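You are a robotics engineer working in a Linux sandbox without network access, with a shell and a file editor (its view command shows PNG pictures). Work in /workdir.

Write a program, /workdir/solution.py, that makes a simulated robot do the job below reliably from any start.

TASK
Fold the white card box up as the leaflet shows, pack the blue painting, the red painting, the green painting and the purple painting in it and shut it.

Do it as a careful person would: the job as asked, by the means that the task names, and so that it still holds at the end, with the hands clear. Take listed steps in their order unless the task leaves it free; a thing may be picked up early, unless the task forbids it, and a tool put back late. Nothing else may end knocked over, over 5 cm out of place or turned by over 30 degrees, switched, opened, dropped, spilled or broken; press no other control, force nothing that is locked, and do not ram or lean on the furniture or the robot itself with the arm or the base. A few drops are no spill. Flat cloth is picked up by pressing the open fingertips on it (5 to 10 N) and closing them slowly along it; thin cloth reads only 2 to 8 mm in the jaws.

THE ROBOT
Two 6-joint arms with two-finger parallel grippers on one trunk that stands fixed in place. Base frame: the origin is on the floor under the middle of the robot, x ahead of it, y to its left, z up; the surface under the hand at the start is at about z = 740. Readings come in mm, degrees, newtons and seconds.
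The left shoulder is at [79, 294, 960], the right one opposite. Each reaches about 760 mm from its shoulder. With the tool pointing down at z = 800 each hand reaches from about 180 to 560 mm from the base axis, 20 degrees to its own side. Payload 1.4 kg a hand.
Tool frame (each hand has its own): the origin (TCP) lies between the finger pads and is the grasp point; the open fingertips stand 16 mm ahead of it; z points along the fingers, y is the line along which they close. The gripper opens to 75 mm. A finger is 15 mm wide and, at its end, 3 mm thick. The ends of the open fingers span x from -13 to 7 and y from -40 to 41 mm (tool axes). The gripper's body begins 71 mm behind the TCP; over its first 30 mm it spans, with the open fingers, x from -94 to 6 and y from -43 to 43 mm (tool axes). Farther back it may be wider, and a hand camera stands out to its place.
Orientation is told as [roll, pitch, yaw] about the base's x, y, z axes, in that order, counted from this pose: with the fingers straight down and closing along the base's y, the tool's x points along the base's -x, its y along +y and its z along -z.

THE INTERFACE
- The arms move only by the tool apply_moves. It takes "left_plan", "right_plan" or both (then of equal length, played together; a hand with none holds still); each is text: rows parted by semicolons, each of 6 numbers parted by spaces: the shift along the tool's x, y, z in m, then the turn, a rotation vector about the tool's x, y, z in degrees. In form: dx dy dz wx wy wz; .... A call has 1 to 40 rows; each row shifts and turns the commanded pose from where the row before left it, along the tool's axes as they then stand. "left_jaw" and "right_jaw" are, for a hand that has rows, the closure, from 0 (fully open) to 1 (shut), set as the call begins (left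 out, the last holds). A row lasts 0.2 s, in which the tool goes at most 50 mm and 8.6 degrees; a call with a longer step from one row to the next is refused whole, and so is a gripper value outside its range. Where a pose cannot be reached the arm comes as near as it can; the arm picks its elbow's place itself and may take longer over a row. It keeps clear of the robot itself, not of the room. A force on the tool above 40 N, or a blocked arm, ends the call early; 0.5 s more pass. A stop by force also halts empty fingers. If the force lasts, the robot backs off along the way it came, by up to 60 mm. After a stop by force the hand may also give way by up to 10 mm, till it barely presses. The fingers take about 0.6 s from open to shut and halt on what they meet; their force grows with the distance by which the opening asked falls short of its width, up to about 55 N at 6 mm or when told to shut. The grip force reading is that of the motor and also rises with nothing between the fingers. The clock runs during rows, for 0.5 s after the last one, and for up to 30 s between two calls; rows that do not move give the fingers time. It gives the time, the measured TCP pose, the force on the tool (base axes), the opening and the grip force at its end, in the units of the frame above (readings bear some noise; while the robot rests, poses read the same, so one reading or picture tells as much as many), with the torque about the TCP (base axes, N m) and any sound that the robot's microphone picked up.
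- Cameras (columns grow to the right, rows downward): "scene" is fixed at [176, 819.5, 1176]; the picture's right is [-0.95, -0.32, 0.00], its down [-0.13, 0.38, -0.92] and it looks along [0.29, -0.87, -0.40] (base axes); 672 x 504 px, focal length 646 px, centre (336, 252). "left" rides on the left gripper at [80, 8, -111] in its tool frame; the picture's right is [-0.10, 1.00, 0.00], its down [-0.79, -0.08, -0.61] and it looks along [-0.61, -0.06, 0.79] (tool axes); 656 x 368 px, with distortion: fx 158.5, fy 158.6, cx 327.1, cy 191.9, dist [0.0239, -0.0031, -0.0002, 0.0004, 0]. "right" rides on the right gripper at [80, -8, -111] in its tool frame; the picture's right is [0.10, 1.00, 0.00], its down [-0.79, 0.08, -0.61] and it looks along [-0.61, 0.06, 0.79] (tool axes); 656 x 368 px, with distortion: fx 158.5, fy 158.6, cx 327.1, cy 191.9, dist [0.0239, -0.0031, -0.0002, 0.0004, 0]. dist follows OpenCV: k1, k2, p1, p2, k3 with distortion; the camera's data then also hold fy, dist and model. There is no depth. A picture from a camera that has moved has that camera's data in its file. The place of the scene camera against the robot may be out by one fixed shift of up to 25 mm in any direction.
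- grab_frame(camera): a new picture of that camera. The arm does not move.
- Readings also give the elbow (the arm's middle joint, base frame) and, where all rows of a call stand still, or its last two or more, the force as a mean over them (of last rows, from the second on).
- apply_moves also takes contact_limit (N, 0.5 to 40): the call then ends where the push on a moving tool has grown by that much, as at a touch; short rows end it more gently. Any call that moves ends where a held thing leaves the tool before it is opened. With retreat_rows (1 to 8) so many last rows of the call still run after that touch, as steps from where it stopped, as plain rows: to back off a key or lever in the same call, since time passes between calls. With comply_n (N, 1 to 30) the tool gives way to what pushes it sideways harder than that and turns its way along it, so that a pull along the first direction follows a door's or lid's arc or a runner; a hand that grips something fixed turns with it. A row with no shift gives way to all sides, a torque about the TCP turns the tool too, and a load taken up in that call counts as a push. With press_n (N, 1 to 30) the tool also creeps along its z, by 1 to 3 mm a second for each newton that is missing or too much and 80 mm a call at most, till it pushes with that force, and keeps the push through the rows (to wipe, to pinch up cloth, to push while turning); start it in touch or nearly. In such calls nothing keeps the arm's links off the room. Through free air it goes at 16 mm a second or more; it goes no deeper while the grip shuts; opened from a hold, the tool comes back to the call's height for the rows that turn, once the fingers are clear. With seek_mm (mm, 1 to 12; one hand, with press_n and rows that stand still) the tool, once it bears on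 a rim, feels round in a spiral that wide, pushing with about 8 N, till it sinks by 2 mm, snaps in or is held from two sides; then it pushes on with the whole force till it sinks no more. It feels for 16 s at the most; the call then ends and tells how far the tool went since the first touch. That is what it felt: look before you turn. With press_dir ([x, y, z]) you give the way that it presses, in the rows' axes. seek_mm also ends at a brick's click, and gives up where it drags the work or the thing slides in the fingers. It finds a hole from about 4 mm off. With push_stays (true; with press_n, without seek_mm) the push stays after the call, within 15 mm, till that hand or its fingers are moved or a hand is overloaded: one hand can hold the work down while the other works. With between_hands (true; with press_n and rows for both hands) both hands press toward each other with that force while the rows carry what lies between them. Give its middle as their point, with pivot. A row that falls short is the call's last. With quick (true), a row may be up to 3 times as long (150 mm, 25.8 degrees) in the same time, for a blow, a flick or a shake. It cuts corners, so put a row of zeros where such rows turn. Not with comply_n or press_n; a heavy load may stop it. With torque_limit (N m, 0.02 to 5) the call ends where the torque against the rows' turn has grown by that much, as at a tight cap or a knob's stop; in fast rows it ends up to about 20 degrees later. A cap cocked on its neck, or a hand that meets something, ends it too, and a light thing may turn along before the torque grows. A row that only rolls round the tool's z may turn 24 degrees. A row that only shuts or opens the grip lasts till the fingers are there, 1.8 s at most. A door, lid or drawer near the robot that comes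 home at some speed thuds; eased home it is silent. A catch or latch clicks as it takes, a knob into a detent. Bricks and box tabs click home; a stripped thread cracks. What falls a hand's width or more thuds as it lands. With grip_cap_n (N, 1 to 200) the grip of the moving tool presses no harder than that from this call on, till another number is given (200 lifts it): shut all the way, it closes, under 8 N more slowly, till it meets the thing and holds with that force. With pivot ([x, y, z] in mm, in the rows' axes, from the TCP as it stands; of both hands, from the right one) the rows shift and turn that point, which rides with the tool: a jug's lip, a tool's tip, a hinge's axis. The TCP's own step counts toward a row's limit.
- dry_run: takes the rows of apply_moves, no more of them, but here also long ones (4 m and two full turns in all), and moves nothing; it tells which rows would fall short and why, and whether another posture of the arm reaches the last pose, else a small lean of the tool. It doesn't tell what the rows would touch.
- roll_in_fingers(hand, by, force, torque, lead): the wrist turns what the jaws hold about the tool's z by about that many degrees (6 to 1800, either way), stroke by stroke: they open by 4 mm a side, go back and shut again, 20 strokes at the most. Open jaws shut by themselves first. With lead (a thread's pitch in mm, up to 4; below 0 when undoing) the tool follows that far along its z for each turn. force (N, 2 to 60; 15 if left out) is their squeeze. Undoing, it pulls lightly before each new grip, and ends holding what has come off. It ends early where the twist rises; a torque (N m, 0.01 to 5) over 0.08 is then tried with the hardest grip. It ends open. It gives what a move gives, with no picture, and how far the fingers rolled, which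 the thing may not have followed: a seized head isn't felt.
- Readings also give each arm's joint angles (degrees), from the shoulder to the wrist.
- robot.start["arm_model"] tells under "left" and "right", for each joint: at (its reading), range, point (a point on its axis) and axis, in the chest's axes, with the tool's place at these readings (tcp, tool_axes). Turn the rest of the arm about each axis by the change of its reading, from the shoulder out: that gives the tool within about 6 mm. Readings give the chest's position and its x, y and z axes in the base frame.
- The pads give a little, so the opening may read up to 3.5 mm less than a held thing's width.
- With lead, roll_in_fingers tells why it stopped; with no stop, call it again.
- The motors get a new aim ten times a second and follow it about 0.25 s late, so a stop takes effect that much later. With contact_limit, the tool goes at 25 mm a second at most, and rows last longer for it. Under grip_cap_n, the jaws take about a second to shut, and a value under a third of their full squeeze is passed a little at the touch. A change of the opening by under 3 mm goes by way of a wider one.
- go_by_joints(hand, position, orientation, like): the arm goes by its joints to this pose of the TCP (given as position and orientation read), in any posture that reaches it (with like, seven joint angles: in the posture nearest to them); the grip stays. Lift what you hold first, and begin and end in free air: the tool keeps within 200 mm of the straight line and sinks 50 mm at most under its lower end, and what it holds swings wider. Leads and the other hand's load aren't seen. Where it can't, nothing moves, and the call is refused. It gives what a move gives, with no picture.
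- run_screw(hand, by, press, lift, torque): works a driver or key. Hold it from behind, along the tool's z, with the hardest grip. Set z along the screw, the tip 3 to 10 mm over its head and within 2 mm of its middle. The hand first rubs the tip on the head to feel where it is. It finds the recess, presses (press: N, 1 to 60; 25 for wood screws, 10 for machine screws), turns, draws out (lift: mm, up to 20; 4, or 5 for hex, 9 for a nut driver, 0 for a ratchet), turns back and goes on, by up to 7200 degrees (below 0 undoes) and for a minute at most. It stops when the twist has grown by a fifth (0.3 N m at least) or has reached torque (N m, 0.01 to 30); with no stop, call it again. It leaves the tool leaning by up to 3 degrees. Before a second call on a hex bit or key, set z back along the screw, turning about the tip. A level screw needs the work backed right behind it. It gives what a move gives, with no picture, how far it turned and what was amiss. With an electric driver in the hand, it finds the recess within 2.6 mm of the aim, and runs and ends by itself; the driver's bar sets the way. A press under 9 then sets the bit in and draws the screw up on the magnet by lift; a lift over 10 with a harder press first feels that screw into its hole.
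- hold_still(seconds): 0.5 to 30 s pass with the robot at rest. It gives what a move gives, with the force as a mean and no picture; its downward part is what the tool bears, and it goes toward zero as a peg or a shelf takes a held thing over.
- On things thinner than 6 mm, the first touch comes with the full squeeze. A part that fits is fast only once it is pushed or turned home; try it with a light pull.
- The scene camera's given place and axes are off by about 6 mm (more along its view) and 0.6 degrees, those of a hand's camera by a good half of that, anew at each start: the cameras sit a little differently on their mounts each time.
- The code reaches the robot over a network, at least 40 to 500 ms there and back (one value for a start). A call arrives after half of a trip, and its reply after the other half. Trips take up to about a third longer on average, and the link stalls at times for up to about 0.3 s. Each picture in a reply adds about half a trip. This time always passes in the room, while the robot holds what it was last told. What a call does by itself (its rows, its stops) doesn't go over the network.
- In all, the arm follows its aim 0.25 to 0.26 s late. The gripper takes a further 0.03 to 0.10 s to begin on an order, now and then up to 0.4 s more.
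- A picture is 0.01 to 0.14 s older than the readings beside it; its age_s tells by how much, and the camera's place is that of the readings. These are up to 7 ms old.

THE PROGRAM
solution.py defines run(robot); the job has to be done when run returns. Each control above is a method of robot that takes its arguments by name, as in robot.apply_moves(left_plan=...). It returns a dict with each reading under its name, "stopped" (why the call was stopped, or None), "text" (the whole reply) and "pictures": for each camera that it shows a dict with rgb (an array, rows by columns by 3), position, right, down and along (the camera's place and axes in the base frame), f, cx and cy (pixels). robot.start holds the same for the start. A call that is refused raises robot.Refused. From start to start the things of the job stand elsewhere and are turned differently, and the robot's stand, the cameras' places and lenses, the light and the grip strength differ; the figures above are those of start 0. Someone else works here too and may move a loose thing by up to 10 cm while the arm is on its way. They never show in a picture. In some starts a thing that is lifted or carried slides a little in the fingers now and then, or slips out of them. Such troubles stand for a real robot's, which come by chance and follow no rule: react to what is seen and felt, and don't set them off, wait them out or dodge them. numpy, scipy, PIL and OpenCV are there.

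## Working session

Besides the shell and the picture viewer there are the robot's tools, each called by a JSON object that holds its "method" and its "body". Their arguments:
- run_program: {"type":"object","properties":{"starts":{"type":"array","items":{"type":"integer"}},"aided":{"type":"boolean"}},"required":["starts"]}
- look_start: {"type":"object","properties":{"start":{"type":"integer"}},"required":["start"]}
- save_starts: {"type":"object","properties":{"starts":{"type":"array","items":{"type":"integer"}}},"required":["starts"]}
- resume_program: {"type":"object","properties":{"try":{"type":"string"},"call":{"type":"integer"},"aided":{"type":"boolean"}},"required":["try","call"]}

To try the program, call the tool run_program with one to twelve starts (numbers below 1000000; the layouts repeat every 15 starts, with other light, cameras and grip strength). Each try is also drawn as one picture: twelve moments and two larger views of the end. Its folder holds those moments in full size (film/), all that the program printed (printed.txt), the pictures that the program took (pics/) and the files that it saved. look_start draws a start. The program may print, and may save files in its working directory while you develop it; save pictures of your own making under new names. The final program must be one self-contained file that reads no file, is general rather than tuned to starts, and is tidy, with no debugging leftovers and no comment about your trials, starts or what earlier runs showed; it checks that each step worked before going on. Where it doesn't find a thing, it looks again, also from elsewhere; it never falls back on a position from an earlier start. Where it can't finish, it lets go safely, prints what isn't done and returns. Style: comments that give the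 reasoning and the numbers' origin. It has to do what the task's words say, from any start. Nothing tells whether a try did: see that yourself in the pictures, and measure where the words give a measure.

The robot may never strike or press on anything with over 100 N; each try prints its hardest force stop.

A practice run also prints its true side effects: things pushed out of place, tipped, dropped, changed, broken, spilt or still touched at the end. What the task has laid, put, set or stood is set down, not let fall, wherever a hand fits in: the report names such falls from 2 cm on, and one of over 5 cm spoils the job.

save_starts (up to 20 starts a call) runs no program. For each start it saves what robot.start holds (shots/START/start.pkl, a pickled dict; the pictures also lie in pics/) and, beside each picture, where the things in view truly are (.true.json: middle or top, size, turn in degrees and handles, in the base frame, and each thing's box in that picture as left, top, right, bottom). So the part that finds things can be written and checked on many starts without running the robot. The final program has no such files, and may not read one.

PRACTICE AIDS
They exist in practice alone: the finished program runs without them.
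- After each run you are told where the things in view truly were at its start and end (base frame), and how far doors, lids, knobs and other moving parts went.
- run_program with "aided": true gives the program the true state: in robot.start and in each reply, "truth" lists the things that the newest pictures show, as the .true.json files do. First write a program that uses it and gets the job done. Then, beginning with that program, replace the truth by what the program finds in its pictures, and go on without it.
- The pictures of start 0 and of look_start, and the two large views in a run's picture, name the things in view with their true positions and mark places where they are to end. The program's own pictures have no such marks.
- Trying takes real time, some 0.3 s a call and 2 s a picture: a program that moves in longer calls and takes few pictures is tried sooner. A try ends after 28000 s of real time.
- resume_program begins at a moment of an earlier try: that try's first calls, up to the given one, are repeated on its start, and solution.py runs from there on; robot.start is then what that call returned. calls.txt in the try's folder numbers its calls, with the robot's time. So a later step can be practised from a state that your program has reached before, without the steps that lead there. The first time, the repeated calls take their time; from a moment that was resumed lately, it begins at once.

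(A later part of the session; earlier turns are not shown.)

View /tmp/ends91.png

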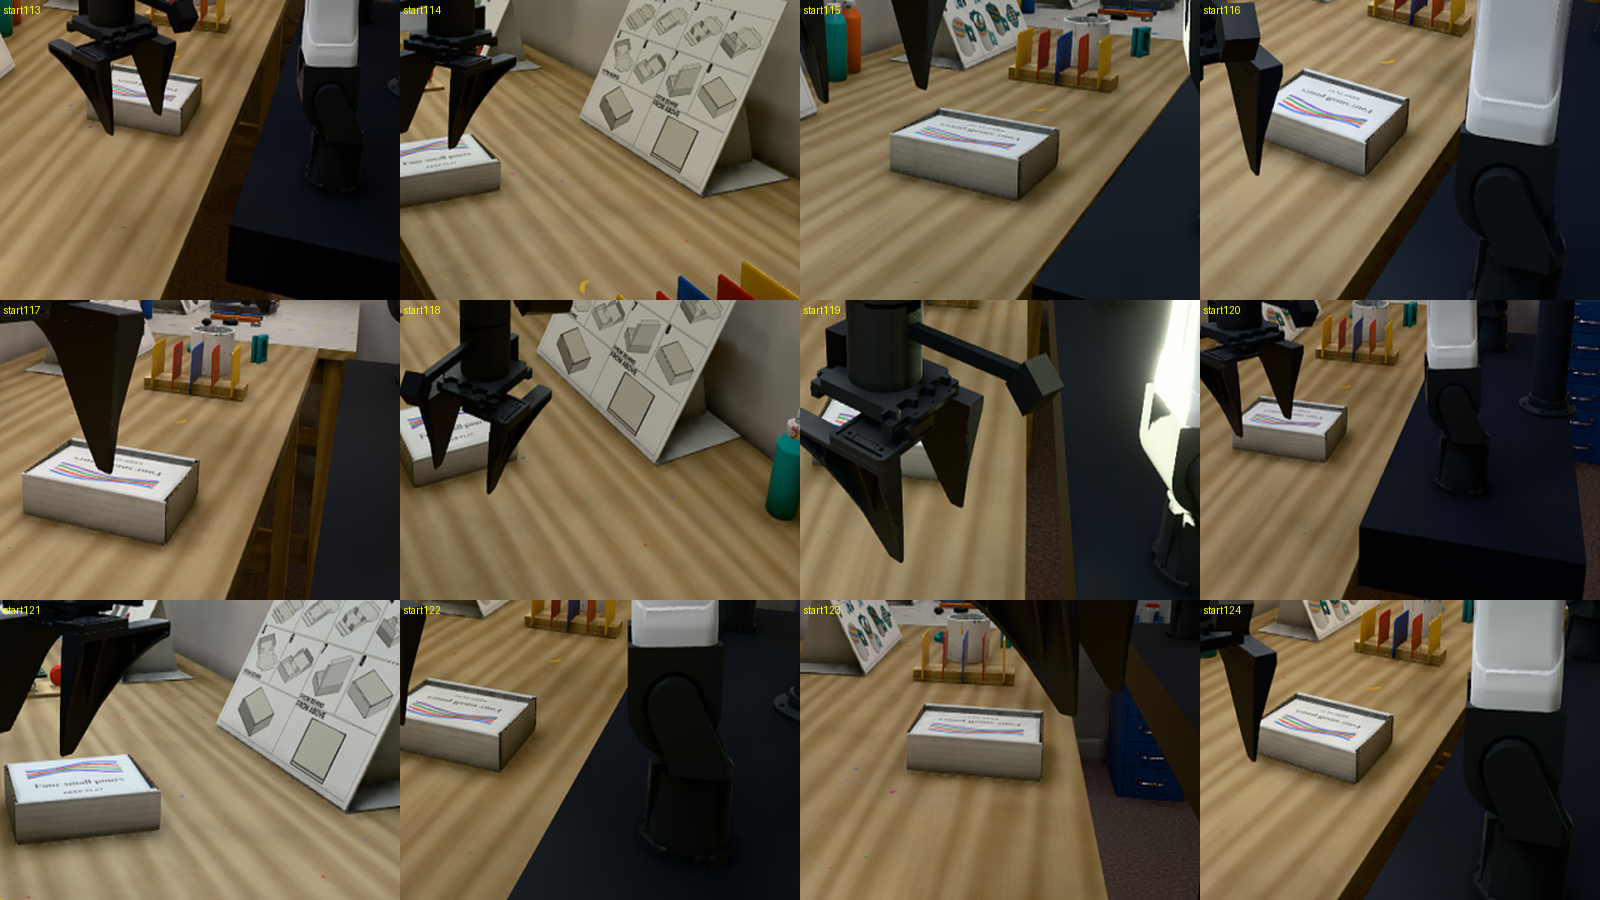

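View /tmp/inside91.png

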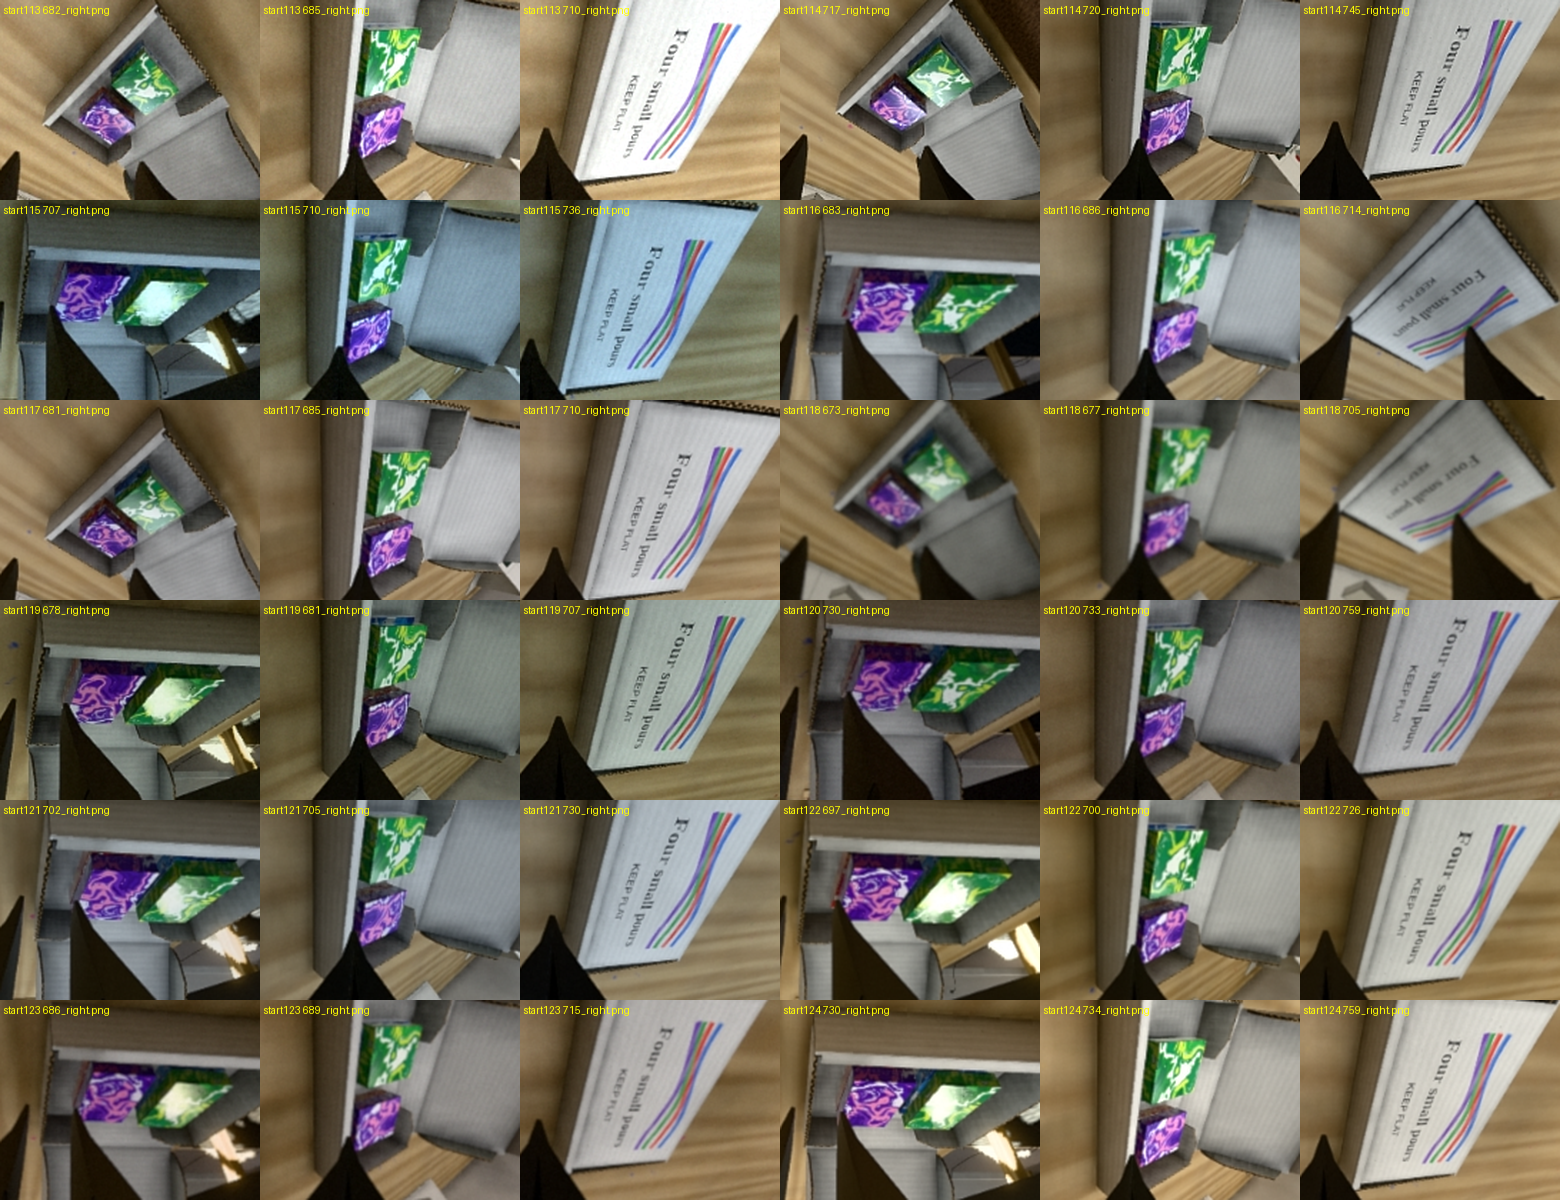

